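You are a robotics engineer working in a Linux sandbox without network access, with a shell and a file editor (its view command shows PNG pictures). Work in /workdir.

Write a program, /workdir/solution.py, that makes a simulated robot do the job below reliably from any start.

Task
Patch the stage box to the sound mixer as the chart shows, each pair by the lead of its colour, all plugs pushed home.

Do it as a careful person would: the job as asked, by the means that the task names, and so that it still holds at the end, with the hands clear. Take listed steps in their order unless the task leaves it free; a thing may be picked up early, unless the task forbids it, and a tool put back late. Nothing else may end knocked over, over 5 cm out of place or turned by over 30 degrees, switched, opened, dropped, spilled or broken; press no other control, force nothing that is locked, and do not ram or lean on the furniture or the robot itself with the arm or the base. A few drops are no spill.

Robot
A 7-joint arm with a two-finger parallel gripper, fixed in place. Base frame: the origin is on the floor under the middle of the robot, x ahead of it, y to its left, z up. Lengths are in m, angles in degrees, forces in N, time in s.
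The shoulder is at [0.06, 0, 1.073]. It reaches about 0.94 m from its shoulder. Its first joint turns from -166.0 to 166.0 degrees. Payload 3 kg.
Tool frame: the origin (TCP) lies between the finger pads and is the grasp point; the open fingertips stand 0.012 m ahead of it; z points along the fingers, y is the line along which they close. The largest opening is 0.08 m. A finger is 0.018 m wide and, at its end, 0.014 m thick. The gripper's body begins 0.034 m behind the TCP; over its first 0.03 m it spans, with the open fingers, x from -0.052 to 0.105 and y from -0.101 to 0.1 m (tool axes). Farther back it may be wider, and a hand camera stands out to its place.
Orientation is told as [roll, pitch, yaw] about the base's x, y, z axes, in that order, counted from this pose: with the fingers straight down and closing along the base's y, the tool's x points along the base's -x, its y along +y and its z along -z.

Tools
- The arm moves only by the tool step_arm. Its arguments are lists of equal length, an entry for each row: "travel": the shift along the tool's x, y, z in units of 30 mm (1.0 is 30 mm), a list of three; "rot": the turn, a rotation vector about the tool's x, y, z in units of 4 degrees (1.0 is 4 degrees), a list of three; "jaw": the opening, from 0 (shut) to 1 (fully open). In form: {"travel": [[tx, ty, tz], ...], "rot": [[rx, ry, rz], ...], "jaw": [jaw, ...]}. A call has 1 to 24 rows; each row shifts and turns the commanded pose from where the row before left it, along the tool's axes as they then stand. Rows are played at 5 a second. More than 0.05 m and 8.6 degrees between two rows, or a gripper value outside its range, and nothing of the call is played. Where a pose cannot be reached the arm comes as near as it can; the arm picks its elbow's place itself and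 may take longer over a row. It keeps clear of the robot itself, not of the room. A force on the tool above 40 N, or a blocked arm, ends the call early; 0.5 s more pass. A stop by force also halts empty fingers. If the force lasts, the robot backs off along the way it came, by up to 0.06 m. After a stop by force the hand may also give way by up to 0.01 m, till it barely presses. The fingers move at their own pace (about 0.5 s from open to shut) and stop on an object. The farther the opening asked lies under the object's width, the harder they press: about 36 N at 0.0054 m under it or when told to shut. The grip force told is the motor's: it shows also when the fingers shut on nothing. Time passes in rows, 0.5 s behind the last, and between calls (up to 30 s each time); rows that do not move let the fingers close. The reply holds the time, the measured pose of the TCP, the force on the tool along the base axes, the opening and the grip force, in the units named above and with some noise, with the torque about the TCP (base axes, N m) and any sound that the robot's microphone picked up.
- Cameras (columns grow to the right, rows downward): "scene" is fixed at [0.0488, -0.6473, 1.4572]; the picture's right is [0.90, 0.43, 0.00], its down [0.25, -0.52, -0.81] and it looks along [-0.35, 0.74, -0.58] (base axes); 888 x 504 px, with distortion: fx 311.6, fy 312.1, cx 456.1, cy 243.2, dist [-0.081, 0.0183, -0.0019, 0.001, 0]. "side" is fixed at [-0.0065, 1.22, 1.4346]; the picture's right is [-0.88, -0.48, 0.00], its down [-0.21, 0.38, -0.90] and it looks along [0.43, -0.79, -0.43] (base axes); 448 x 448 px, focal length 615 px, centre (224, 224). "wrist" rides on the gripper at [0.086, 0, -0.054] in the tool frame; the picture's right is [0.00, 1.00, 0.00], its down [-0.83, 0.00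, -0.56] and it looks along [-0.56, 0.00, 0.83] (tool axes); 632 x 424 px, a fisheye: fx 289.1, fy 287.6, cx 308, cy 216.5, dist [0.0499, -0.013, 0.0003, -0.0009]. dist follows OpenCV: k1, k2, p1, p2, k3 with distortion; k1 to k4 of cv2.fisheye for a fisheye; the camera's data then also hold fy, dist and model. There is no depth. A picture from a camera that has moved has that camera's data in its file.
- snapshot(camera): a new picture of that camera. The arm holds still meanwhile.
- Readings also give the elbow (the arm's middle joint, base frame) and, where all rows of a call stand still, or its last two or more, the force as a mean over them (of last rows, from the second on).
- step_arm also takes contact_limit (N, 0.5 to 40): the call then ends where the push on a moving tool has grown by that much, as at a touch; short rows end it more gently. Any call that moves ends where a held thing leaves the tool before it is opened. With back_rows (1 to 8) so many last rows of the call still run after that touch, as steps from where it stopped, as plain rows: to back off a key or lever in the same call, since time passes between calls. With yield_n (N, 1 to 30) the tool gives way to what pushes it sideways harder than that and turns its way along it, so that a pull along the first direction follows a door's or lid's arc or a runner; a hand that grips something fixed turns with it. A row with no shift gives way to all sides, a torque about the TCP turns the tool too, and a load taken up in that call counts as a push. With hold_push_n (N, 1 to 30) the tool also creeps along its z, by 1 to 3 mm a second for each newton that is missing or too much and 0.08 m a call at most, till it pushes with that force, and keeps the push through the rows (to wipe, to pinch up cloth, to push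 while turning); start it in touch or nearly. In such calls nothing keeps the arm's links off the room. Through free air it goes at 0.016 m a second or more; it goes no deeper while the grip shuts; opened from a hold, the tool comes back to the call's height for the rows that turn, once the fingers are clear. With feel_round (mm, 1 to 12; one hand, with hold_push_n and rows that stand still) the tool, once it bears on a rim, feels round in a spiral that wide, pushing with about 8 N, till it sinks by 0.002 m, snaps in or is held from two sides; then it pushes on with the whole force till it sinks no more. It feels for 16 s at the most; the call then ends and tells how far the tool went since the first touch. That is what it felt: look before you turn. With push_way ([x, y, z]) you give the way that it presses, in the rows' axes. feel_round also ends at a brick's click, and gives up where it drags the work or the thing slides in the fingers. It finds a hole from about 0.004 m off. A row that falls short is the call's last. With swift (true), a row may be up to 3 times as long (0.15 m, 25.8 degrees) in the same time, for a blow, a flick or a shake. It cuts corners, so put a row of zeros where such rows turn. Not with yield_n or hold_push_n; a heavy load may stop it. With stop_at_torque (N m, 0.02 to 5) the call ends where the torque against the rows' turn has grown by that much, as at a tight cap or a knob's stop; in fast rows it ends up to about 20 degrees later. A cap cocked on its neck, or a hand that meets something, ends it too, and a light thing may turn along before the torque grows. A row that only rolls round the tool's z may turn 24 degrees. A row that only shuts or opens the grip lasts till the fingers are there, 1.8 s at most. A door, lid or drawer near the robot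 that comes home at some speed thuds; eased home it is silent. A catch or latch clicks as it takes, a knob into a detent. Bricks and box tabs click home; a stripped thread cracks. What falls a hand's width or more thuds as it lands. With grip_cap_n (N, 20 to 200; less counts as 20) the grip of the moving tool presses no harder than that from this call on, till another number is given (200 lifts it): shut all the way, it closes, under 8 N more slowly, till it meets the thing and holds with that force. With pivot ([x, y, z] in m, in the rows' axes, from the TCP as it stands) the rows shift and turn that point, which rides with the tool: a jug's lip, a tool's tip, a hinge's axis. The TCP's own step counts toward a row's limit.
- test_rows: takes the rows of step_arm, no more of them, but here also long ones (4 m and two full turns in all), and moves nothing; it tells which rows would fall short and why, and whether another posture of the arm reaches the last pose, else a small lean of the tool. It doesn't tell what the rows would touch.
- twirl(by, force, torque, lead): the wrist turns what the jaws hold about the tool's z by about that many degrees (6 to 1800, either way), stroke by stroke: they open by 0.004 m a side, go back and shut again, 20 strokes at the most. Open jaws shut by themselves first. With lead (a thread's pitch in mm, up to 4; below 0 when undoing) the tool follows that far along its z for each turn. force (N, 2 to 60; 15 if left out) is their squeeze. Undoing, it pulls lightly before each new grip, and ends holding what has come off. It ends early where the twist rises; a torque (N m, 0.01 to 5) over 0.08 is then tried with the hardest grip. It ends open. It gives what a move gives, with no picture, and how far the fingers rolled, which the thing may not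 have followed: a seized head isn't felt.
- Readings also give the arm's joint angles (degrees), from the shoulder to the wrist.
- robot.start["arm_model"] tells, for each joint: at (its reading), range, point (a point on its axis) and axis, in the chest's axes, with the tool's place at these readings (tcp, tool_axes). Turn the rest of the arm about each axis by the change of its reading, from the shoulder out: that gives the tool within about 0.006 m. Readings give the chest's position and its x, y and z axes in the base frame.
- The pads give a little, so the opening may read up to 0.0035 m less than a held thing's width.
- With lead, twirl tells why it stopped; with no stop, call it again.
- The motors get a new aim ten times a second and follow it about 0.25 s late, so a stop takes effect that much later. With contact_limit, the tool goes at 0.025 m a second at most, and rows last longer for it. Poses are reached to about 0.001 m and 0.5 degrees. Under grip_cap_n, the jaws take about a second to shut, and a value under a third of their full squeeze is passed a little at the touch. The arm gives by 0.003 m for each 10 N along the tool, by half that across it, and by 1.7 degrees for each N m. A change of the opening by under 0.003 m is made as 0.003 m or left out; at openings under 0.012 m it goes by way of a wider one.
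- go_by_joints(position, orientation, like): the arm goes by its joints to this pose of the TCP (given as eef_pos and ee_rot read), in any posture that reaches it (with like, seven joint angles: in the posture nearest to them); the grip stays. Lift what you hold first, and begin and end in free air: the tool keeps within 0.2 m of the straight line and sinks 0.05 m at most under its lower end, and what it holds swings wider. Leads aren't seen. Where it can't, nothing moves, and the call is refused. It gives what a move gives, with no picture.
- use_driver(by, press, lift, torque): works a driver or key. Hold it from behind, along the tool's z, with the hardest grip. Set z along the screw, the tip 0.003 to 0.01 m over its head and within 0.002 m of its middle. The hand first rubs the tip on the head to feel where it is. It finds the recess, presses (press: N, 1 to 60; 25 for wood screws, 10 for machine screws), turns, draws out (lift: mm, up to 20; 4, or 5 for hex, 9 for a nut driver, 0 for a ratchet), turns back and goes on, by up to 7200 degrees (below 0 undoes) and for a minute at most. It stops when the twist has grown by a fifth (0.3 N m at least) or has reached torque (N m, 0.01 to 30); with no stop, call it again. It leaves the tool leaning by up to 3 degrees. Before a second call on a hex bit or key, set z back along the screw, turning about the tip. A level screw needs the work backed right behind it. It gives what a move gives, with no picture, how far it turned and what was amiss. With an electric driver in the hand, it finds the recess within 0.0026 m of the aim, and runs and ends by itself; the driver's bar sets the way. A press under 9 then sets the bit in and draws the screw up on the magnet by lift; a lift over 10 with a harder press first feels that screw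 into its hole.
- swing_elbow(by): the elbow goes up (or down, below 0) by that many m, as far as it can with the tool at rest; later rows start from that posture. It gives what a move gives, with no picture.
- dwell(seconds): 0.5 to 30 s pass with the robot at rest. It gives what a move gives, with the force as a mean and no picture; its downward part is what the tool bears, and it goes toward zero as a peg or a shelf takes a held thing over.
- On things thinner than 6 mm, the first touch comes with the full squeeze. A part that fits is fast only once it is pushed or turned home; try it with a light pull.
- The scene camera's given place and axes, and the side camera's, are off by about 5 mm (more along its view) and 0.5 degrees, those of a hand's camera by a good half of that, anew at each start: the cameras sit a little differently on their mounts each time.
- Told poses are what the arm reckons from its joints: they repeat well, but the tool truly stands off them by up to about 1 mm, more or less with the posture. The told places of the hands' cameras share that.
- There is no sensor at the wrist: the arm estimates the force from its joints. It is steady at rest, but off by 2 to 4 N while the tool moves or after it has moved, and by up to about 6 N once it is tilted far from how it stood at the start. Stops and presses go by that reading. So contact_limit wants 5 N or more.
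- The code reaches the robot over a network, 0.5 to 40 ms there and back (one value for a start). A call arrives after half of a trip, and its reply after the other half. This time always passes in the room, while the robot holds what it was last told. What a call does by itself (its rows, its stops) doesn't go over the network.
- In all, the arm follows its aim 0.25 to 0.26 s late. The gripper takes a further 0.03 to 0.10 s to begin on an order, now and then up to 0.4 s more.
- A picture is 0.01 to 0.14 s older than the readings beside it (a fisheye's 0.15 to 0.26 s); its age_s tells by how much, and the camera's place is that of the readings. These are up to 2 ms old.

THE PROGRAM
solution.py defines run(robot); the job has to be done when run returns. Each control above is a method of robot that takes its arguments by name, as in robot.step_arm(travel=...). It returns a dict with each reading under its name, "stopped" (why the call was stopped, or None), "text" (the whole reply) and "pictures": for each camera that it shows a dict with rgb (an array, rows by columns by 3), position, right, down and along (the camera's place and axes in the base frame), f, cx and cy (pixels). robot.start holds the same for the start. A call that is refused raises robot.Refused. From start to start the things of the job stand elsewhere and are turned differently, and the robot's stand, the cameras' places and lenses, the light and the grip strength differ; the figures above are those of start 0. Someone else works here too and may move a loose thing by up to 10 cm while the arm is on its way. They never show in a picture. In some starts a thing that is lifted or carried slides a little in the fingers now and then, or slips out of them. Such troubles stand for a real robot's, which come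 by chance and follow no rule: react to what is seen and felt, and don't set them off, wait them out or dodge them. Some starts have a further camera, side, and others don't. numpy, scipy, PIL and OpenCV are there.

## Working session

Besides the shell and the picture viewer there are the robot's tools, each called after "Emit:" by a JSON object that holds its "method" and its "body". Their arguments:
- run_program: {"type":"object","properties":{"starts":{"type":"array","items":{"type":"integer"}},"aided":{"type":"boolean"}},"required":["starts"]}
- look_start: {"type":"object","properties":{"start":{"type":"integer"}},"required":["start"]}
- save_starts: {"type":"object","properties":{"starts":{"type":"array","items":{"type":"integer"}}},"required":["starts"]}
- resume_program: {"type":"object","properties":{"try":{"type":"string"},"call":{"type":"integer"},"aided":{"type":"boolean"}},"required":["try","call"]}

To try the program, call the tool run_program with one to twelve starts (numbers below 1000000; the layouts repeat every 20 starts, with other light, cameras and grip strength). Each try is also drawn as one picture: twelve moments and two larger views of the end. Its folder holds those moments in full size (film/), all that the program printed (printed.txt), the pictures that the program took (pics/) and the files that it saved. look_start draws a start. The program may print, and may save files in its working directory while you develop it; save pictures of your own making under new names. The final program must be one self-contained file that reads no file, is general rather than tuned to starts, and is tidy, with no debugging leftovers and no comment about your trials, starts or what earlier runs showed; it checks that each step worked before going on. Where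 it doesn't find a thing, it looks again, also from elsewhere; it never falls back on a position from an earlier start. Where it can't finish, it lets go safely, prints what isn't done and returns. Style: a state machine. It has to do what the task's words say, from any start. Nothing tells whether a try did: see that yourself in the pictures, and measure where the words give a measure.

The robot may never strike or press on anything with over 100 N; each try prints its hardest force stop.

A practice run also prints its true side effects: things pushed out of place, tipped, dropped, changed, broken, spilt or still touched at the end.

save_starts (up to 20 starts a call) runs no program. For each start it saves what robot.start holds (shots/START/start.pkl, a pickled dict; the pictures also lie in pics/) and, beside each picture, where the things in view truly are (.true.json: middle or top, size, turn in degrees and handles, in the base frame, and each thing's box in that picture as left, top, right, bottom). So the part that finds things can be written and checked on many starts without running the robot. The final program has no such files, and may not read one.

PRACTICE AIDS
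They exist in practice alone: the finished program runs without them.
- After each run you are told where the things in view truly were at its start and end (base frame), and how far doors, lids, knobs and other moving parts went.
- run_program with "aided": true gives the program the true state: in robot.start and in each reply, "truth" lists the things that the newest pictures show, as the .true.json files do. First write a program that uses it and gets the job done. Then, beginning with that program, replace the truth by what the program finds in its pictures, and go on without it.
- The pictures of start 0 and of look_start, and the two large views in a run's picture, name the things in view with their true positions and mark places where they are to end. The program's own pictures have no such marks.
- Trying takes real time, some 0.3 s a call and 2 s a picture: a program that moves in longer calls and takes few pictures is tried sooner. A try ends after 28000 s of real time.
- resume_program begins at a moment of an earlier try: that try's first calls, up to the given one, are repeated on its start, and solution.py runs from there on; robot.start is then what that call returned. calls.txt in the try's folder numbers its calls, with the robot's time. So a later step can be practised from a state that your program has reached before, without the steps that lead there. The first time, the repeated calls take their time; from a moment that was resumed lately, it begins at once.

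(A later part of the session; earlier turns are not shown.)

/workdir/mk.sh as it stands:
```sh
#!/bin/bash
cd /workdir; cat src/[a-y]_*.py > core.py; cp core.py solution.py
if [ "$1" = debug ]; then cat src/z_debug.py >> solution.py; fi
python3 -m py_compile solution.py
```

```bash
cd /workdir; cat src/f_room.py
```

```text
# --------------------------------------------------------------------------
# Room for the hand
# --------------------------------------------------------------------------

class Purpose(Enum):
    """Why a plug is moved to another place on the table."""
    MAKE_ROOM = auto()    # for the hand; its cord stays as taut as it is
    DRAW_OUT = auto()     # so that its cord will just span to the socket of the other end
    TUG = auto()          # so that its cord pulls the other plug along


@dataclass
class Grasp:
    """A way to take a plug, with the plug as it will lie between the shut fingers."""
    plug: Plug
    pose: Pose
    opening: float
    room: float

    def fits(self, opening):
        """Whether the shut fingers' opening is that of this grasp."""
        return abs(opening - (0.03 if self.opening == PINCH_OPENING else 0.0125)) < 0.003

    def pose_for(self, laid):
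        """The hand's pose that puts the plug in another place."""
        turn = laid.yaw - self.plug.yaw
        offset = Rotation.from_euler("z", turn, degrees=True).apply(self.pose.position - self.plug.centre)
        return replace(self.pose, position=laid.centre + offset, yaw=self.pose.yaw + turn)


@lru_cache(maxsize=None)
def hand_points(opening):
    """Points all over the underside of the hand, in the tool frame."""
    parts = [grid(*(np.linspace(low, high, int(abs(high - low) / 0.009) + 2) for low, high in part[:2]), [max(part[2])])
             for part in hand_parts(opening)]
    return np.concatenate(parts)


def partner_of(end):
    return end[0], 1 - end[1]


def find_edge(views, front, beyond):
    """The table's front edge, as a box's face: the straightest step of colour, at least so far from `front`."""
    centre = front.middle - (beyond + 0.05) * front.inward - SOCKET_HEIGHT * UP
    sheet = Sheet(centre, front.right, -front.inward, 0.9, 0.34, 0.002)
    lines = [Box(front.middle - out * front.inward, front.yaw + turn)
             for out, turn in grid(beyond + np.arange(0, 0.15, 0.002), np.arange(-15, 15.1, 0.25))]
    cells = sheet.cells([line.middle + np.outer(np.linspace(-0.44, 0.44, 111), line.right) for line in lines])
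    support = length = 0
    for view in views:
        image, covered = sheet.draw(view)
        image = np.log(cv2.medianBlur(image.astype(np.uint8), 9).astype(np.float32) + 25)
        step = np.linalg.norm(cv2.Sobel(image - blur(image, 3), cv2.CV_32F, 0, 1), axis=-1)
        seen = sample(cv2.erode(covered.astype(np.float32), disc(5)), cells)
        support += (np.tanh(sample(step, cells) / 0.3) * seen).sum(1)
        length += seen.sum(1)
    return lines[np.argmax(support / (length + 20))]


class Table:
    """What is known of the things on the table, and where that leaves room for the hand."""

    def __init__(self, arm, boxes, marks):
        self.arm, self.boxes, self.marks = arm, boxes, marks
        self.front, self.surveyed = between(boxes), list(boxes)
        self.height = boxes[0].middle[2] - SOCKET_HEIGHT
        self.sockets = {}      # (colour, box number): socket number
        self.seated = set()    # those of these ends that are plugged in
        self.loose = {}        # end: the plug that is to go there
        self.maps = []         # of the latest scan
        self.edge = None       # the table's front edge

    def socket(self, end):
        return self.boxes[end[1]].socket(self.sockets[end])

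    def seated_plug(self, end):
        inward = self.boxes[end[1]].inward
        return Plug(end[0], self.socket(end) + (HOME_DEPTH - PIN_END) * inward, inward)

    def steadiness(self, end):
        """The push on this end's socket that its box bears without sliding or turning."""
        lever = flat_distance(self.socket(end), self.boxes[end[1]].middle)
        return BOX_FRICTION / np.hypot(1, lever / FRICTION_RADIUS)

    def from_edge(self, point):
        return -self.edge.local(point)[..., 1]

    def slack(self, end):
        """How much cord is left over, and would shove the lead's other plug along, once this end is plugged in."""
        other = self.loose.get(partner_of(end))
        return 0.0 if other is None else EASY_SPAN - flat_distance(self.seated_plug(end).point(-CORD_BEND), other.centre)

    def track_boxes(self, view):
        """Follow a box that is in view, since a push may shift it."""
        for number, box in enumerate(self.boxes):
            if abs(box.local(view.position)[0]) < 0.16:
                found = track_box(view, box, self.marks[number])
                ends = [0, SOCKETS - 1]
                if found is not None and np.linalg.norm(found.socket(ends) - box.socket(ends), axis=-1).max() > 0.001:
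                    self.boxes[number] = found

    def hidden(self, view):
        """A mask of the pixels where the hand, a box or a seated plug hides the table."""
        edges = np.linspace(-BOX_LENGTH / 2, BOX_LENGTH / 2, 11)
        solids = [box.middle + grid(stretch, [0, BOX_DEPTH], [-SOCKET_HEIGHT, BOX_HEIGHT - SOCKET_HEIGHT])
                  @ [box.right, box.inward, UP] for box in self.boxes for stretch in zip(edges, edges[1:])]
        solids += [self.seated_plug(end).solid(BOOT_END, BARREL_HALF, BARREL_RADIUS + 0.001) for end in self.seated]
        return np.maximum(view.hand, view.cover(solids))

    def map(self, view, centre, width, depth):
        centre = np.array([centre[0], centre[1], self.height + BARREL_RADIUS])
        return TableMap(view, Sheet(centre, self.front.right, -self.front.inward, width, depth, 0.001), self.hidden(view))

    def clearance(self, pose, opening, others):
        """The least gap between the hand and the things that it must not touch."""
        points = pose.position + hand_points(round(opening, 3)) @ pose.axes.T
        body = points[(points - pose.position) @ pose.axes[:, 2] < -0.02]
        gaps = [min(box.distance(points).min() for box in self.boxes) - 0.003,
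                body[:, 2].min() - self.height - 2 * BARREL_RADIUS]
        spines = [plug.spine() for plug in others if flat_distance(plug.centre, pose.position) < 0.1]
        along = np.arange(BARREL_HALF, BOOT_END, -0.005)
        spines += [(self.seated_plug(end).point(along), np.where(along > -BARREL_HALF, 0.009, 0.006))
                   for end in self.seated if flat_distance(self.socket(end), pose.position) < 0.15]
        for centres, radii in spines:
            offsets = points[:, None] - centres
            offsets[..., 2] = np.maximum(offsets[..., 2], 0)
            gaps.append((np.linalg.norm(offsets, axis=-1) - radii).min())
        return float(min(gaps))

    def lean_for(self, end):
        """The least lean at which the arm can push a plug into this socket with some stretch to spare."""
        box = self.boxes[end[1]]
        for lean in range(4, 16):
            if self.arm.reaches(Pose(self.socket(end) + 0.01 * UP, box.yaw, lean), 0.008):
                break
        return lean

    def others(self, plug):
        return [other for other in self.loose.values()
                if other.colour != plug.colour or flat_distance(other.centre, plug.centre) > 0.03]

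    def best_grasp(self, ways, others, spare):
        """The first of some grasps that has ample room, or else the roomiest, or None."""
        best = None
        for plug, pose, opening in ways:
            if self.arm.reaches(pose, 2 * spare):
                room = self.clearance(pose, opening, others)
                if best is None or room > best.room + 0.0005:
                    best = Grasp(plug, pose, opening, room)
                if room > 0.002 + spare:
                    break
        return best if best is not None and best.room > spare - 0.001 else None

    def side_grasp(self, plug, end, spare=0.0, others=None):
        """A grasp by the flanks with which the plug can be pushed into its socket, or None."""
        side, lean = unit(np.cross(UP, plug.axis)), self.lean_for(end) + plug.slope

        def ways():
            for opening, aside, along in itertools.product((0.028, 0.024, 0.02), (0, -1, 1), (-0.002, -0.005, 0.001)):
                grip = plug.point(along) + aside * (opening / 2 - 0.0095) * side
                yield plug, Pose(grip + (FINGERTIP - DEEP_GRIP) * UP, plug.yaw, lean), opening

        return self.best_grasp(ways(), self.others(plug) if others is None else others, spare)

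    def any_grasp(self, plug, spare=0.0, daring=False):
        """A grasp that is good enough to move the plug: by the ends of its barrel or by its flanks, or None.

        Fingers that both lean and stand askew may squeeze the plug out: that takes `daring`.
        """
        def stances(turn, skew):
            if heading(plug.yaw + turn) @ self.front.inward < 0:
                turn += 180
            both_ways = [(turn, lean) for lean in (0, 10, 18, 24, 28)] + [(turn + 180, -lean) for lean in (0, 10, 20, 30)]
            return [stance for stance in both_ways if daring or skew == 0 or abs(stance[1]) <= 10]

        def ways(skew):
            for aside, (turn, lean) in itertools.product((0, -0.003, 0.003), stances(90, skew)):
                pose = Pose(plug.centre + BARREL_HALF * abs(plug.axis[2]) * UP, plug.yaw + turn, lean).spun(skew)
                across, closing, along = pose.axes.T
                squared = Plug(plug.colour, plug.centre, closing * np.sign(closing @ plug.axis))
                yield squared, pose.shifted(aside * across - (FINGERTIP + PINCH_RISE) * along), PINCH_OPENING
            squared = Plug(plug.colour, plug.centre, heading(plug.yaw + skew))
            for turn, lean in stances(0, skew):
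                pose = Pose(plug.centre, squared.yaw + turn, lean)
                rise = FINGER_HALF_WIDTH * abs(pose.axes[2, 0]) - DEEP_GRIP
                yield squared, pose.shifted(rise * UP - FINGERTIP * pose.axes[:, 2]), 0.027

        grasps = (self.best_grasp(ways(skew), self.others(plug), spare) for skew in (0, -6, 6, -12, 12, -20, 20))
        return next((grasp for grasp in grasps if grasp is not None), None)

    def clutter(self, points):
        """How surely something lies at these points of the table, by the latest scan."""
        nearest = min(self.maps, key=lambda table_map: flat_distance(table_map.view.position, points.mean(0)))
        return sample(nearest.clutter, nearest.sheet.cells(points))

    def in_the_way(self, end):
        """The ends whose plugs this end's plug would shut in, or its cord would sweep against the box."""
        box, width = self.boxes[end[1]], 0.105 if partner_of(end) in self.seated else 0.05
        afterwards = copy(self)
        afterwards.seated = self.seated | {end}

        def is_at_risk(plug):
            aside = np.abs((plug.spine()[0] - self.socket(end)) @ box.right).min()
            return aside < width or aside < 0.15 and afterwards.any_grasp(plug, SPARE) is None

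        return [other for other, plug in self.loose.items()
                if other != end and box.distance(plug.centre) < 0.1 and is_at_risk(plug)]

    def awkwardness(self, laid, end, source, others):
        """How ill a place suits a plug whose cord comes from `source`, as a length."""
        from_boxes = min(box.distance(laid.centre) for box in self.boxes)
        own_socket = self.front.local(self.socket(end))[0]
        past_socket = np.sign(own_socket) * (self.front.local(laid.centre)[0] - own_socket)
        spine = laid.spine()[0]
        beside = laid.centre + grid([-0.008, 0, 0.008], np.linspace(-0.016, 0.016, 11)) @ [laid.axis, np.cross(UP, laid.axis)]
        cord = laid.centre + np.outer(np.arange(0.03, 0.2, 0.01), unit((source - laid.centre) * [1, 1, 0]))
        gap, cord_gap = 0.04, 0.03
        for other in others:
            gap = min(gap, np.linalg.norm(spine[:, None] - other.point([BOOT_END, 0, 0.02, PIN_END]), axis=-1).min())
            cord_gap = min(cord_gap, np.linalg.norm(cord - other.centre, axis=-1).min())
        return (0.15 * self.clutter(spine).mean() + 0.1 * self.clutter(beside).mean() - 4 * gap - 4 * cord_gap
                + 2 * max(0.15 - from_boxes, 0) + 2 * max(0.05 - self.from_edge(laid.centre), 0)
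                + 1.5 * max(0.02 - past_socket, 0))

    def free_place(self, end, grasp, purpose):
        """The hand's pose for laying a plug where it can be taken by its flanks, or None."""
        plug, partner, others = grasp.plug, partner_of(end), self.others(grasp.plug)
        bend = self.seated_plug(partner).point(-CORD_BEND)
        if partner in self.seated:
            source = bend
        else:
            source = self.loose[partner].centre if partner in self.loose else plug.point(-CORD_LENGTH)
        anchor, span, least, weight = {
            Purpose.MAKE_ROOM: (source, flat_distance(plug.centre, source), -np.inf, 1),
            Purpose.DRAW_OUT: (bend, EASY_SPAN, -np.inf, 2),
            Purpose.TUG: (source, CORD_LENGTH - 2 * BOOT_END + TUG_LENGTH, -0.6 * TUG_LENGTH, 2),
        }[purpose]
        swing = 0.5 * np.clip(wrap(plug.yaw - yaw_of(plug.centre - source)), -40, 40)
        side = np.sign(self.front.local(self.socket(end))[0])
        places = []
        for across, from_edge in grid(np.arange(0.1, 0.431, 0.015), np.arange(0.025, 0.2, 0.005)):
            centre = self.edge.middle + side * across * self.edge.right + from_edge * self.edge.inward
            centre[2] = self.height + BARREL_RADIUS
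            pull = flat_distance(centre, anchor) - span
            if least < pull < max(EASY_SPAN - span, 0) + 0.06:
                laid = Plug(plug.colour, centre, heading(yaw_of(centre - source) + swing))
                cost = (0.5 * flat_distance(centre, plug.centre) + 0.5 * abs(from_edge - self.from_edge(plug.centre))
                        + weight * abs(pull) + self.awkwardness(laid, end, source, others))
                places.append((cost, laid))
        best_places = [laid for _, laid in sorted(places, key=lambda place: place[0])[:80]]
        for springs, place, turn in itertools.product(((0, -12, 12), (0,)), best_places, (0, -15, 15, -30, 30)):
            laid = [Plug(place.colour, place.centre, heading(place.yaw + turn + spring)) for spring in springs]
            pose = grasp.pose_for(laid[0])
            if (self.arm.reaches(pose) and self.clearance(pose, grasp.opening, others) > 0.002
                    and all(self.side_grasp(each, end, SPARE, others) for each in laid)):
                return pose
        return None
```

```bash
cd /workdir; sed -n 1,290p src/g_job.py
```

```text
# --------------------------------------------------------------------------
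# The job, as a state machine: each state does one step and returns the next
# --------------------------------------------------------------------------

class Job:
    def __init__(self, robot):
        self.arm = Arm(robot)
        self.table = None
        self.views = []           # of the boxes, while they are surveyed
        self.glimpse = None
        self.end = None           # the end that is being worked on: (colour, box number)
        self.grasp = None
        self.held = None          # the plug in the fingers, in the tool frame
        self.hole = None          # where the hole of its socket was seen
        self.purpose = None       # of moving a plug aside
        self.daring = False       # whether a grasp that may well miss will do for that
        self.parted = None        # the hand's pose when it last let go of something
        self.proud = None         # how far a plug in its socket is from home
        self.snapped = set()      # the ends that were heard to snap in
        self.home = set()         # the ends that were home when last seen
        self.tries = Counter()

    def run(self):
        state = self.look_round
        while state is not None:
            try:
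                state = state()
            except self.arm.robot.Refused as refusal:
                print("The robot refused a call:", refusal)
                state = self.report if self.spent("refusals", 3) else self.let_go
            except Snagged:
                state = self.report if self.spent("snags", 8) else self.unhook

    def spent(self, what, limit):
        """Count one more try at something, and tell whether that is one too many."""
        self.tries[what] += 1
        return self.tries[what] > limit

    # ---- moves that several states use

    def rise(self, height):
        """Draw the empty hand up by so much."""
        if not self.arm.creep(self.arm.within_reach(self.arm.pose.shifted(height * UP))):
            raise Snagged

    def travel(self, pose, opening=None):
        """Take the empty hand to a pose, over everything that is on the table."""
        floor = (self.table.height if self.table else USUAL_TABLE_HEIGHT) + TRAVEL_HEIGHT
        if self.arm.position[2] < floor - 0.005:
            self.rise(floor - self.arm.position[2])
        if opening is not None:
            self.arm.asked_opening = opening
        over = self.arm.within_reach(pose.at_height(max(floor, pose.position[2])))
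        stopped = self.arm.move(over, step=0.045, turn=8)
        if self.parted is not None and self.arm.is_pulled():
            raise Snagged
        if not stopped and self.arm.is_twisted() and abs(pose.lean) < 25:
            self.arm.move(self.arm.within_reach(over.at_height(floor + 0.12)), step=0.045)
            self.arm.untwist()
            stopped = self.arm.move(over, step=0.045)
        return stopped or (self.arm.move(pose, step=0.025) if pose.position[2] < floor else None)

    def open_fingers(self, opening, height):
        """Let go, and draw the hand up by so much."""
        self.arm.grip(opening)
        self.held, self.parted = None, self.arm.pose
        self.rise(height)

    def reach_over(self, pose, opening):
        """Like `travel`, but by the direct way if the hand is nearly there."""
        if flat_distance(self.arm.position, pose.position) > 0.06 or abs(wrap(self.arm.pose.yaw - pose.yaw)) > 35:
            return self.travel(pose, opening)
        self.arm.asked_opening = opening
        return self.arm.move(pose, step=0.015)

    def look_from(self, box, across, out, height, turn=0.0, lean=0.0):
        """A view from a place given in a box's own axes."""
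        position = box.middle + across * box.right - out * box.inward + (height - SOCKET_HEIGHT) * UP
        self.travel(self.arm.within_reach(Pose(position, box.yaw + turn, lean)), FULL_OPENING)
        self.arm.wait()
        return self.arm.look()

    def in_room(self, plug):
        """A plug given in the tool frame, in the base frame."""
        return Plug(plug.colour, self.arm.position + self.arm.axes @ plug.centre, self.arm.axes @ plug.axis, plug.score)

    def in_hand(self, plug):
        """A plug given in the base frame, in the tool frame."""
        return Plug(plug.colour, (plug.centre - self.arm.position) @ self.arm.axes, plug.axis @ self.arm.axes, plug.score)

    # ---- states: the boxes and the chart

    def look_round(self):
        """Look for the blue stage box, turning farther aside each time."""
        turns = (0, -45, 45, -90, 90, -20, 20, -135, 135)
        if self.spent("looks round", len(turns)):
            return self.wind_up
        ahead = yaw_of(np.array(self.arm.robot.start["eef_pos"]) - self.arm.shoulder)
        yaw = float(np.clip(ahead + turns[self.tries["looks round"] - 1], -150, 150))
        position = self.arm.shoulder + 0.5 * heading(yaw)
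        for _ in range(2):
            self.arm.move(Pose(np.array([*position[:2], USUAL_TABLE_HEIGHT + 0.33]), yaw, 5), step=0.045, turn=8)
            self.glimpse = glimpse_stage_box(self.arm.look(), self.arm.shoulder)
            if self.glimpse is None:
                return self.look_round
            yaw = yaw_of(self.glimpse.middle - self.arm.shoulder)
            position = self.arm.shoulder + heading(yaw) * np.clip(
                flat_distance(self.glimpse.middle, self.arm.shoulder) - 0.15, 0.35, 0.62)
        return self.survey_boxes

    def survey_boxes(self):
        """Measure both rows of sockets, and with them the camera's error on its mount."""
        self.views = [self.look_from(self.glimpse, 0, 0.13, 0.18, lean=30)]
        stage = find_row(self.views[0], self.glimpse)
        if stage is None:
            return self.look_round
        for side in (1, -1):
            guess = Box(stage.middle + side * 1.2 * BOX_LENGTH * stage.right, stage.yaw)
            self.views.append(self.look_from(guess, 0, 0.12, 0.16, lean=30))
            mixer = find_row(self.views[-1], guess)
            if mixer is not None:
                break
        else:
            return self.look_round
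        from_above = []
        for box in (mixer, stage):
            for side in (1, -1):
                self.views.append(self.look_from(box, 0.03 * side, 0.06, 0.13, turn=32 * side, lean=20))
            from_above.insert(0, self.look_from(box, *OVERVIEW))
        boxes = [stage, mixer]
        for search in (0.009, 0.005, 0.003):
            boxes, self.arm.mount_error, miss = calibrate(self.views + from_above, boxes, self.arm.mount_error, search)
        if miss > 0.7:
            self.arm.mount_error = np.zeros(6)
            return self.look_round
        self.table = Table(self.arm, boxes, [top_marks(view, box) for view, box in zip(from_above, boxes)])
        return self.study_chart

    def study_chart(self):
        """Read the chart against the labels on the boxes, from one place after another."""
        labels = [read_labels(self.views, box) for box in self.table.boxes]
        places = [(0, 0.0, 0.24, 0, 48), (0.06, -0.02, 0.27, 0, 44), (-0.06, -0.02, 0.27, 0, 44),
                  (0, 0.04, 0.22, 0, 52), (0.15, 0.0, 0.25, 0, 48), (-0.15, 0.0, 0.25, 0, 48)]
        for place in places:
            chart = read_chart(self.look_from(self.table.front, *place), self.table.boxes, labels)
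            if chart is not None:
                self.table.sockets = {(colour, box): pair[box] for colour, pair in chart.items() for box in (0, 1)}
                return self.scan
        return self.look_round

    # ---- states: which plug is next

    def pending(self):
        """The ends that are still to be plugged in, in the order of their turns.

        They go from the gap between the boxes outward, so that no plug is carried across a seated cord.
        Of two that are as far from the gap, the one nearer to the table's edge is made fast first.
        """
        table = self.table

        def turn(end):
            from_gap = np.argsort(np.argsort([flat_distance(table.boxes[end[1]].socket(index), table.front.middle)
                                              for index in range(SOCKETS)]))[table.sockets[end]]
            from_edge = table.from_edge(table.loose[end].centre) if table.edge and end in table.loose else 0.0
            return self.tries["failed", end] // 4, from_gap, from_edge

        return sorted((end for end in table.sockets if end not in table.seated and self.tries["failed", end] < 12), key=turn)

    def scan(self):
        """Find the loose plugs, with more views as long as the next one is missing."""
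        table = self.table
        if not self.pending():
            return self.inspect
        near = np.sign(table.front.local(self.arm.position)[0]) or 1.0
        places = [(0.2 * near, 0.1, 0.2, 0, -15), (-0.2 * near, 0.1, 0.2, 0, -15), (-0.36 * near, 0.08, 0.2, 0, -15),
                  (0, 0.1, 0.2, 0, -15), (0.36 * near, 0.08, 0.2, 0, -15),
                  (0.18 * near, 0.08, 0.14, 0, 10), (-0.18 * near, 0.08, 0.14, 0, 10),
                  (-0.16, 0.14, 0.2, 70, -15), (0.16, 0.14, 0.2, -70, -15)]
        table.maps, sightings = [], []
        for across, *stance in places:
            view = self.look_from(table.front, across, *stance)
            table.track_boxes(view)
            middle = table.front.middle + across * table.front.right - 0.14 * table.front.inward
            table.maps.append(table.map(view, middle, 0.56, 0.42))
            for plug in (plug for colour in COLOURS for plug in table.maps[-1].find_plugs(colour)):
                plug.score *= 1 - 0.5 * max(flat_distance(plug.centre, view.position) - 0.1, 0)
                sightings.append(plug)
            self.assign(sightings, 0.62)
            wanted = table.sockets if table.edge is None else self.pending()[:1]
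            if len(table.maps) >= 2 and all(end in table.loose for end in wanted):
                break
        else:
            self.assign(sightings, 0.5)
        if table.edge is None:
            outermost = max([table.front.local(plug.centre)[1] for plug in table.loose.values()] + [0.15])
            table.edge = find_edge([table_map.view for table_map in table.maps], table.front, outermost - 0.04)
        return self.choose

    def assign(self, sightings, least_score):
        """Pair the plugs that were seen with the ends that still need one."""
        table = self.table
        table.loose = {}
        for colour in COLOURS:
            ends = [(colour, box) for box in (0, 1) if (colour, box) not in table.seated]
            plugs = distinct(plug for plug in sightings if plug.colour == colour and plug.score > least_score)
            ways = np.array([[flat_distance(plug.centre, table.socket(end)) ** 2 for end in ends]
                             for plug in plugs[:len(ends)]])
            if ways.size:
                table.loose.update((ends[e], plugs[p]) for p, e in zip(*linear_sum_assignment(ways)))

    def choose(self):
        """Settle on a plug, and on whether it or another one must be moved aside first."""
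        table, pending = self.table, self.pending()
        next_ends = [end for k, end in enumerate(pending) if all(earlier[1] != end[1] for earlier in pending[:k])]
        for end, choosy in [(end, True) for end in next_ends] + [(end, False) for end in pending]:
            if end not in table.loose:
                continue
            self.daring = not choosy
            chores = [(partner_of(end), Purpose.DRAW_OUT)] if table.slack(end) > 0.08 else []
            chores += [(other, Purpose.MAKE_ROOM) for other in table.in_the_way(end)]
            chores = [chore for chore in chores if self.tries["chores", end, chore] < 5]
            for chore in chores:
                if self.plan_move(*chore):
                    self.tries["chores", end, chore] += 1
                    return self.move_aside
            if chores and choosy:
                continue
            grasp = table.side_grasp(table.loose[end], end, SPARE)
            if (grasp is None or self.tries["picks", end] >= 2) and self.plan_move(end, Purpose.MAKE_ROOM):
                return self.move_aside
            if grasp is not None:
                self.end, self.grasp = end, grasp
                return self.pick_up
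        return self.inspect if self.spent("idle scans", 3) else self.scan

    def plan_move(self, end, purpose):
        """Get ready to move this end's plug, or, if there is no grasp for it, to tug at it by its lead's other plug.

        Tells whether there is a grasp and a place for that.
        """
        table = self.table
        self.end, self.purpose = end, purpose
        self.grasp = table.any_grasp(table.loose[end], SPARE / 2, self.daring)
        if self.grasp is None and partner_of(end) in table.loose and self.tries["moves", partner_of(end)] < 3:
            self.end, self.purpose = partner_of(end), Purpose.TUG
            self.grasp = table.any_grasp(table.loose[self.end], SPARE / 2, self.daring)
        return self.grasp is not None and table.free_place(self.end, self.grasp, self.purpose) is not None

    def failed(self, state):
        """Count a failure against the end in hand, and go on with a state."""
        self.tries["failed", self.end] += 1
        return state

    # ---- states: taking a plug

    def close_up(self, pose):
        """Measure the chosen plug from a pose over it: (the plug, a map of its surroundings), or None."""
        guess = self.table.loose[self.end]
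        if self.travel(pose, self.grasp.opening):
            return None
        view = self.arm.look()
        near = self.table.map(view, guess.centre, 0.2, 0.2)
        plugs = [plug for plug in near.find_plugs(guess.colour)
                 if plug.score > 0.35 and flat_distance(plug.centre, guess.centre) < 0.025 and plug.axis @ guess.axis > 0.8]
        if not plugs:
            return None
        lying = fit_plug(plugs[0], view, np.array([0.002, 0.002, 1e-5, 6.0, 0.01]))
        raised = fit_plug(plugs[0], view, np.array([0.003, 0.003, 0.003, 6.0, 3.0]))
        return (raised if raised.centre[2] > lying.centre[2] + 0.0015 and raised.score > lying.score else lying), near

    def descend(self, pose):
        """Lower the open fingers, gently at the last.  Tells whether they got there."""
        self.arm.move(pose.shifted(0.02 * UP), step=0.015)
        self.arm.move(pose, step=0.0025, contact_limit=9)
        return self.arm.is_at(pose)

    def lay_down(self, pose):
        """Lower the held plug till it lies on the table."""
        if not self.arm.move(pose.shifted(0.015 * UP), step=0.012):
            self.arm.move(pose, step=0.003, contact_limit=7)

    def pick_up(self):
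        """Take the plug by its flanks, lift it and see how it sits in the fingers."""
        table, arm = self.table, self.arm
        self.tries["picks", self.end] += 1
        found = self.close_up(self.grasp.pose.shifted(HOVER * UP))
        grasp = found and table.side_grasp(found[0], self.end)
        if not grasp:
            return self.failed(self.scan)
        plug, near = found
```

```bash
cd /workdir; sed -n 291,541p src/g_job.py; cat src/z_debug.py
```

```text
        pose = grasp.pose
        reach = np.arange(0.0105, grasp.opening / 2 + 0.016, 0.001)
        swept = pose.position + grid(np.linspace(-0.01, 0.01, 9), [*-reach, *reach]) @ [plug.axis, pose.axes[:, 1]]
        if (sample(near.clutter, near.sheet.cells(swept)) > 0.6).mean() > 0.02:
            pose = pose.at_height(max(pose.position[2], table.height + FINGERTIP + 2 * CORD_RADIUS - 0.0003))
        self.grasp, arm.asked_opening = Grasp(plug, pose, grasp.opening, grasp.room), grasp.opening
        if not self.descend(pose):
            return self.failed(self.let_go)
        centre = (plug.centre - arm.position) @ arm.axes * [1, 0, 1]
        self.held = Plug(plug.colour, centre, unit(plug.axis @ arm.axes * [1, 0, 1]))
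        arm.grip(0.0, grip_cap_n=200)
        if not grasp.fits(arm.opening):
            return self.failed(self.let_go)
        lifted = arm.creep(arm.within_reach(pose.at_height(table.height + CARRY_HEIGHT)))
        return self.carry if lifted and self.measure_held(arm.look()) else self.failed(self.put_back)

    def measure_held(self, view):
        """Fit the plug in the fingers anew.  Tells whether it is there and sits well enough to be plugged in."""
        if not self.grasp.fits(self.arm.opening):
            return False
        guess = self.in_room(self.held)
        plug = fit_plug(guess, view, np.array([0.003, 0.0007, 0.0015, 1.0, 3.0]))
        self.held = self.in_hand(plug)
        return plug.score > 0.4 and self.held.centre[2] < FINGERTIP

    def move_aside(self):
        """Take the plug in any way that there is room for, and lay it where it can be taken by its flanks."""
        table, arm = self.table, self.arm
        over = table.loose[self.end].centre - 0.02 * table.front.inward + 0.07 * UP
        found = self.close_up(arm.within_reach(Pose(over, table.front.yaw)))
        if found is None:
            return self.failed(self.scan)
        table.loose[self.end] = found[0]
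        grasp = table.any_grasp(found[0], daring=self.daring)
        place = grasp and table.free_place(self.end, grasp, self.purpose)
        if place is None:
            return self.failed(self.choose)
        self.grasp = grasp
        if self.reach_over(grasp.pose.shifted(HOVER * UP), grasp.opening) or not self.descend(grasp.pose):
            return self.failed(self.let_go)
        arm.grip(0.0, grip_cap_n=20)
        high = table.height + 0.06
        clear = grasp.pose.shifted(0.03 * unit(place.position - grasp.pose.position)).at_height(high)
        if not (grasp.fits(arm.opening) and arm.creep(grasp.pose.shifted(0.008 * UP), clear, place.at_height(high))):
            return self.failed(self.put_back)
        self.lay_down(place.shifted(0.001 * UP))
        self.tries["picks", self.end] = 0
        return self.failed(self.let_go) if self.spent(("moves", self.end), 3) else self.let_go

    # ---- states: plugging in

    def entry_pose(self, socket, gap):
        """The hand's pose with the held plug in line with a socket and its tip `gap` before it."""
        axis, box = self.held.axis, self.table.boxes[self.end[1]]
        pose = Pose(socket - gap * box.inward, box.yaw - np.degrees(np.arcsin(axis[1])),
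                    np.degrees(np.arctan2(axis[2], -axis[0])))
        return pose.shifted(-pose.axes @ self.held.point(PIN_END))

    def carry(self):
        """Bring the plug before its socket."""
        pose = self.entry_pose(self.table.socket(self.end), 0.027)
        if (self.arm.move(pose.at_height(self.table.height + CARRY_HEIGHT), step=0.02, turn=6)
                or self.arm.move(pose, step=0.005, contact_limit=12)):
            return self.failed(self.put_back)
        return self.aim

    def aim(self):
        """Measure the pin and the socket's ring in one picture, and put the tip before the hole."""
        arm, box = self.arm, self.table.boxes[self.end[1]]
        view = arm.look()
        if not self.measure_held(view):
            return self.failed(self.put_back)
        plug, socket = self.in_room(self.held), self.table.socket(self.end)
        hidden = np.maximum(view.fingers, view.cover([plug.solid(BOOT_END, BARREL_HALF, BARREL_RADIUS),
                                                      plug.solid(BARREL_HALF, PIN_END, PIN_RADIUS)]))
        pixel = locate_ring(view, box, socket, 0.005, hidden)
        if pixel is None and self.tries["failed", self.end] == 0:
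            return self.failed(self.put_back)
        self.hole = socket if pixel is None else view.hit(pixel, socket, box.inward)
        arm.move(self.entry_pose(self.hole, 0.008), step=0.008)
        arm.move(self.entry_pose(self.hole, 0.003))
        return self.insert

    def depth(self):
        """How far the held plug's tip is in its socket."""
        return (self.in_room(self.held).point(PIN_END) - self.hole) @ self.table.boxes[self.end[1]].inward

    def insert(self):
        """Enter the hole gently, feeling for it if need be, and push the plug in."""
        arm, inward = self.arm, self.table.boxes[self.end[1]].inward
        arm.heard = ""
        arm.shift((0.01 - self.depth()) * inward, step=0.001, contact_limit=12)
        if self.depth() < 0.004:
            arm.wait(3, hold_push_n=10, feel_round=4, push_way=(inward @ arm.axes).tolist())
        if self.depth() < 0.004:
            arm.shift(-0.03 * inward, step=0.005)
            return self.failed(self.put_back) if self.spent(("aims", self.end), 1) else self.aim
        arm.shift((HOME_DEPTH - 0.007 - self.depth()) * inward + SAG * UP, step=0.002, contact_limit=15)
        self.ease_in(HOME_DEPTH + 0.003 - self.depth(), self.table.steadiness(self.end) + 3)
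        return self.release

    def ease_in(self, way, most):
        """Push on by small steps and stop soon after the snap, lest the box be shoved along.

        Tells whether the push grew to `most` before there was a snap.
        """
        arm, inward = self.arm, self.table.boxes[self.end[1]].inward
        start, steps_after_snap = arm.position, 0
        for _ in range(24):
            steps_after_snap += "snap" in arm.heard
            stopped = arm.opening < 0.006 or arm.shift(0.0012 * inward)
            push = -inward @ arm.reading["wrist_force"]
            if push > most and not stopped and "snap" not in arm.heard:
                return True
            if stopped or steps_after_snap == 3 or (arm.position - start) @ inward > way or push > 32:
                break
        return False

    def release(self):
        """Open the fingers and draw them up."""
        if "snap" in self.arm.heard:
            self.snapped.add(self.end)
        self.open_fingers(0.022, 0.025)
        return self.check

    def gap(self, end, view):
        """How far a plug in its socket is from home, or None if it isn't seen there."""
        home = self.table.seated_plug(end)
        slack = np.array([0.003, 0.0007, 0.0005, 1.0, 0.5])
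        plug = max((fit_plug(Plug(end[0], home.point(-proud), home.axis), view, slack, pin=False)
                    for proud in (0.002, 0.011, 0.02)), key=lambda plug: plug.score)
        return float((home.centre - plug.centre) @ home.axis) if plug.score > 0.75 else None

    def gap_from_above(self):
        """Look down on the socket that is being worked on, and measure its plug's gap."""
        table, end = self.table, self.end
        over = table.seated_plug(end).point(-0.01) + 0.065 * UP
        self.reach_over(self.arm.within_reach(Pose(over, table.boxes[end[1]].yaw, table.lean_for(end))), 0.022)
        return self.gap(end, self.arm.look())

    def check(self):
        """See whether the plug is home.  Unless it plainly is, its box may have been pushed along."""
        table, end, presses = self.table, self.end, self.tries["presses", self.end]
        self.proud = self.gap_from_above() if end in self.snapped and not presses else None
        if self.proud is None or abs(self.proud) > HOME_TOLERANCE:
            table.track_boxes(self.look_from(table.boxes[end[1]], *OVERVIEW))
            self.proud = self.gap_from_above()
        self.home.discard(end)
        if self.proud is None or self.proud > 2 * HOME_TOLERANCE:
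            self.snapped.discard(end)
        if self.proud is None:
            table.seated.discard(end)
            return self.failed(self.scan)
        table.seated.add(end)
        if end in self.snapped:
            is_home = self.proud < HOME_TOLERANCE or presses >= 1
        else:
            is_home = self.proud < HOME_TOLERANCE / 2 and presses >= 2
        if is_home:
            self.home.add(end)
        shoved = flat_distance(table.boxes[end[1]].middle, table.surveyed[end[1]].middle) > FARTHEST_SHOVE
        return self.scan if is_home or presses >= (2 if shoved else 5) else self.press

    def press(self):
        """Push a plug home by the back of its barrel, with the fingers nearly shut round its boot.

        A plug that is stiffer than its box is steady takes brisk strokes, against which the box's mass holds it.
        """
        arm, table = self.arm, self.table
        self.tries["presses", self.end] += 1
        arm.heard = ""
        home, lead_in = table.seated_plug(self.end), 0.004
        behind = home.point(-self.proud - BARREL_HALF - lead_in - FINGER_HALF_WIDTH)
        if self.descend(Pose(behind + (FINGERTIP - 0.007) * UP, home.yaw, table.lean_for(self.end))):
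            arm.grip(0.0095)
            arm.shift((lead_in - 0.001) * home.axis)
            way, most = max(self.proud, 0) + 0.004, table.steadiness(self.end) - 2
            for _ in range(0 if self.end in self.snapped else 2):
                if not self.ease_in(way, most) or arm.stroke(home.axis):
                    break
            else:
                self.ease_in(way, most + 5)
            arm.shift(-0.008 * home.axis, step=0.004)
        return self.release

    def inspect(self):
        """Look at every socket once more, as one lead may have tugged at another."""
        table = self.table
        for number, box in enumerate(table.boxes):
            table.track_boxes(self.look_from(box, *OVERVIEW))
            for half in (-1, 1):
                view = self.look_from(table.boxes[number], 0.06 * half, 0.025, TRAVEL_HEIGHT, lean=4)
                for end, index in table.sockets.items():
                    if end[1] == number and (index - (SOCKETS - 1) / 2) * half > 0:
                        gap = self.gap(end, view)
                        if gap is None or gap > 2 * HOME_TOLERANCE:
                            self.home.discard(end)
                        settled = end not in table.seated if gap is None else end in self.home and gap < HOME_TOLERANCE
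                        if not settled and not self.spent(("doubts", end), 2):
                            self.end = end
                            return self.check
        return self.wind_up

    # ---- states: when a step has failed, and the end

    def put_back(self):
        """Lay a held plug down where it was taken."""
        arm, pose = self.arm, self.grasp.pose
        height = max(arm.position[2], self.table.height + CARRY_HEIGHT) if self.held else arm.position[2]
        if arm.opening > 0.004 and not arm.move(arm.pose.at_height(height), pose.at_height(height), step=0.02):
            self.lay_down(pose.shifted(0.003 * UP))
        return self.let_go

    def let_go(self):
        """Open the fingers as wide as they came down, and draw them up."""
        self.open_fingers(self.arm.asked_opening or max(self.grasp.opening, 0.026), 0.04)
        return self.scan if self.table is not None and self.table.sockets else self.look_round

    def unhook(self):
        """Get a cord off the fingers: go back to where it caught, open wider, and step farther aside each time."""
        arm, count = self.arm, self.tries["snags"]
        if self.parted is None:
            return self.report
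        low = self.parted.shifted(0.015 * UP)
        arm.move(low.at_height(max(arm.position[2], low.position[2])), step=0.02)
        arm.creep(low)
        arm.grip(0.065)
        arm.creep(low.shifted(0.012 * (count // 2) * (-1) ** count * low.axes[:, 1]))
        return self.scan

    def wind_up(self):
        """Take the hand clear."""
        if self.table is not None:
            front = self.table.front
            self.travel(Pose(front.middle - 0.16 * front.inward + 0.22 * UP, front.yaw), FULL_OPENING)
        return self.report

    def report(self):
        """Tell what isn't done."""
        if self.table is None or not self.table.sockets:
            print("Not done: no lead is plugged in, as the boxes or the chart could not be made out.")
        elif len(self.home) == len(self.table.sockets):
            print("All leads are plugged in as the chart shows.")
        else:
            for colour, box in sorted(set(self.table.sockets) - self.home):
                print(f"Not done: the {colour} lead is not home in the {('stage box', 'mixer')[box]}.")
        return None


def run(robot):
    Job(robot).run()


# ---------------- debug only ----------------
from copy import deepcopy
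import pickle, time, traceback
np.set_printoptions(precision=4, suppress=True, linewidth=200)
LOG = []; LINES = []
STOP_AFTER = None
RESUME = None
def say(*a): LINES.append(" ".join(str(x) for x in a))
def mm(v): return np.round(np.asarray(v) * 1000, 1).tolist()
_look = Arm.look
def look(self):
    v = _look(self); LOG.append(dict(reading={k: x for k, x in self.reading.items() if k not in ('pictures', 'text','truth')}, mount=self.mount_error.copy(), state=CUR[0], end=CUR[1], truth=TRUTH[0]))
    say(f"  pic {len(LOG)}"); return v
Arm.look = look
CUR = [None, None]; TRUTH = [None]; NCALL = [0]
_play = Arm.play
def play(self, travel, rot, **o):
    r = _play(self, travel, rot, **o); x = self.reading
    F = np.array(x['wrist_force'])
    if QUIET[0] is not None: QUIET[0].append(x); return r
    if r or 'grip_cap_n' in o or 'feel_round' in o or x.get('heard') or np.linalg.norm(F) > 8 or 'short' in x['text']:
        say(f"  call{NCALL[0]} t{x['t']:.0f} {o} F{x['wrist_force']} op{x['opening']} rot{x['ee_rot']} heard={x.get('heard')} stop={r}", 'SHORT' if 'short' in x['text'] else '')
    return r
Arm.play = play
_unt = Arm.untwist
def untwist(self):
    a = self.reading['joint angles']; t = self.reading['t']; _unt(self); say('  untwist', a, self.reading['joint angles'], round(self.reading['t'] - t, 1), self.reading['stopped'])
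Arm.untwist = untwist
_free = Table.free_place
def free_place(self, end, g, d):
    t = time.process_time(); p = _free(self, end, g, d)
    if CUR[0] != 'choose' or p is None: say('  place', end, d.name, f"grasp op{g.opening} yaw{wrap(g.pose.yaw - self.front.yaw):.0f} lean{g.pose.lean:.0f} roll{g.pose.roll:.0f} room{g.room*1000:.1f} ->", None if p is None else (mm(self.front.local(p.position)[:2]), round(wrap(p.yaw - self.front.yaw))), f"{time.process_time() - t:.1f}s")
    return p
Table.free_place = free_place
_fit = fit_plug
def fit_plug(g, view, slack, pin=True):
    p = _fit(g, view, slack, pin); side = unit(np.cross(UP, g.axis)); d = p.centre - g.centre
    say(f"  fit {p.colour} d{mm([d @ g.axis, d @ side, d[2]])} yaw{wrap(p.yaw - g.yaw):.1f} slope{p.slope:.1f} z{p.centre[2]:.4f} s{p.score:.2f}")
    LOG[-1].setdefault('fits', []).append((deepcopy(g.__dict__), deepcopy(p.__dict__), slack)); return p
_gap = Job.gap
def gap(self, end, view):
    d = _gap(self, end, view); say(f"  gap {end} {d if d is None else round(d * 1000, 1)} heard={self.arm.heard}"); return d
Job.gap = gap
_push = Job.ease_in
def ease_in(self, way, most):
    QUIET[0] = []; inward = self.table.boxes[self.end[1]].inward; p0 = self.arm.position; d0 = self.depth() if self.held else 0
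    r = _push(self, way, most); R = QUIET[0]; QUIET[0] = None
    say(f"  push from {d0 * 1000:.1f} way {way * 1000:.1f} most {most:.0f} stiff {r}:", ' '.join(f"{(np.array(x['eef_pos']) - p0) @ inward * 1000:.1f}/{-inward @ x['wrist_force']:.0f}{'*' if x.get('heard') else ''}" for x in R), 'grip', R[-1]['grip_force'] if R else '')
    return r
Job.ease_in = ease_in
_stroke = Arm.stroke
def stroke(self, d):
    p0 = self.position; r = _stroke(self, d); say(f"  stroke {(self.position - p0) @ d * 1000:.1f} heard={self.heard}"); return r
Arm.stroke = stroke
_desc = Job.descend
def descend(self, pose):
    r = _desc(self, pose); say(f"  descend {r} miss{mm((self.arm.position - pose.position) @ pose.axes)} F{self.arm.reading['wrist_force']}"); return r
Job.descend = descend
QUIET = [None]
_track = track_box
def track_box(view, box, marks):
    f = _track(view, box, marks); e = [0, 5]
    if f is None or np.abs(f.socket(e) - box.socket(e)).max() > 0.0007: say('  track', None if f is None else (mm(box.local(f.socket(e))[:, :2] - box.local(box.socket(e))[:, :2])))
    return f
class Rob:
    def __init__(s, r): s.r = r; s.start = r.start; s.Refused = r.Refused
    def __getattr__(s, n):
        f = getattr(s.r, n)
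        def g(**k):
            x = f(**k); NCALL[0] += 1
            if n == 'snapshot': TRUTH[0] = x.get('truth')
            return x
        return g
def run(robot):
    rob = Rob(robot); t0 = time.process_time(); short = []
    if RESUME:
        import base64, zlib
        S = pickle.loads(zlib.decompress(base64.b64decode(RESUME))); rob.start = {**S['start'], **robot.start}
    job = Job(rob)
    if RESUME:
        job.arm.mount_error = S['mount']; job.arm.shoulder = S['shoulder']
        T = job.table = Table(job.arm, [Box(*b) for b in S['boxes']], S['marks']); T.sockets = S['sockets']; T.seated = S['seated']; T.edge = Box(*S['edge'])
        job.home = set(T.seated); job.snapped = set(T.seated); job.look_round = lambda: job.scan
    def wrap_state(name):
        f = getattr(Job, name)
        def g(self):
            CUR[:] = name, self.end
            say(f"{name} {self.end if name not in ('scan', 'choose') else ''} call{NCALL[0]} t{self.arm.reading['t']:.0f}")
            n = f(self); T = self.table
            if name == 'survey_boxes' and T: say('  ', T.boxes, mm(self.arm.mount_error[:3]), np.degrees(self.arm.mount_error[3:]))
            if name == 'study_chart': say('  ', T.sockets)
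            if name == 'scan':
                if T.edge is not None and not hasattr(T,'said'): T.said = say('   edge', mm(T.front.local(T.edge.middle)[1]), T.edge.yaw)
                say('  ', ' '.join(f"{e[0][0]}{e[1]}:{p.score:.2f}({T.front.local(p.centre)[0]*1000:.0f},{T.front.local(p.centre)[1]*1000:.0f},{wrap(p.yaw-T.front.yaw):.0f})" for e, p in T.loose.items()))
            if name == 'aim' and self.held: say('  held', mm(self.held.centre), self.held.axis, 'hole', mm(self.hole - T.socket(self.end)) if hasattr(self, 'hole') else '')
            if T and LOG: LOG[-1]['table'] = dict(boxes=[(b.middle, b.yaw) for b in T.boxes], sockets=dict(T.sockets), seated=set(T.seated), loose={e: p.__dict__.copy() for e, p in T.loose.items()})
            if name in ('pick_up', 'move_aside', 'put_back', 'press', 'unhook') : short.append(f"{self.purpose.name[:2].lower() if name == 'move_aside' else name[:2] if name != 'pick_up' else ''}{self.end[0][0]}{self.end[1]}" + ('' if n.__name__ == 'carry' or name != 'pick_up' else '!'))
            if STOP_AFTER and STOP_AFTER(name, self): return None
            return n
        g.__name__ = name
        setattr(Job, name, g)
    for name in STATES: 
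        if hasattr(Job, name): wrap_state(name)
    try: job.run()
    except Exception: say(traceback.format_exc()); print(traceback.format_exc()[-600:])
    print(' '.join(short), f"| pics {len(LOG)} calls {NCALL[0]} cpu {time.process_time() - t0:.0f}")
    pickle.dump(LOG, open('log.pkl', 'wb')); open('trace.txt', 'w').write("\n".join(LINES))
STATES = "look_round survey_boxes study_chart scan choose pick_up move_aside carry aim insert release check press inspect put_back let_go unhook wind_up".split()
```

```bash
cd /workdir; ./mk.sh debug; cat tr.sh
```

```text
#!/bin/bash
# compact trace: tr.sh RUN [from-line count]
grep -E "^(pick_up|move_aside|press|put_back|unhook|inspect|wind_up|Traceback)|^   [a-z][01]:|place|untwist|edge|SHORT|stop=stopped|track" runs/$1*/trace.txt | sed -E 's/:[01]\.[0-9]+\(/(/g; s/ call[0-9]+ t[0-9]+//; s/; the commanded.*//' | cut -c1-${2:-220}
```

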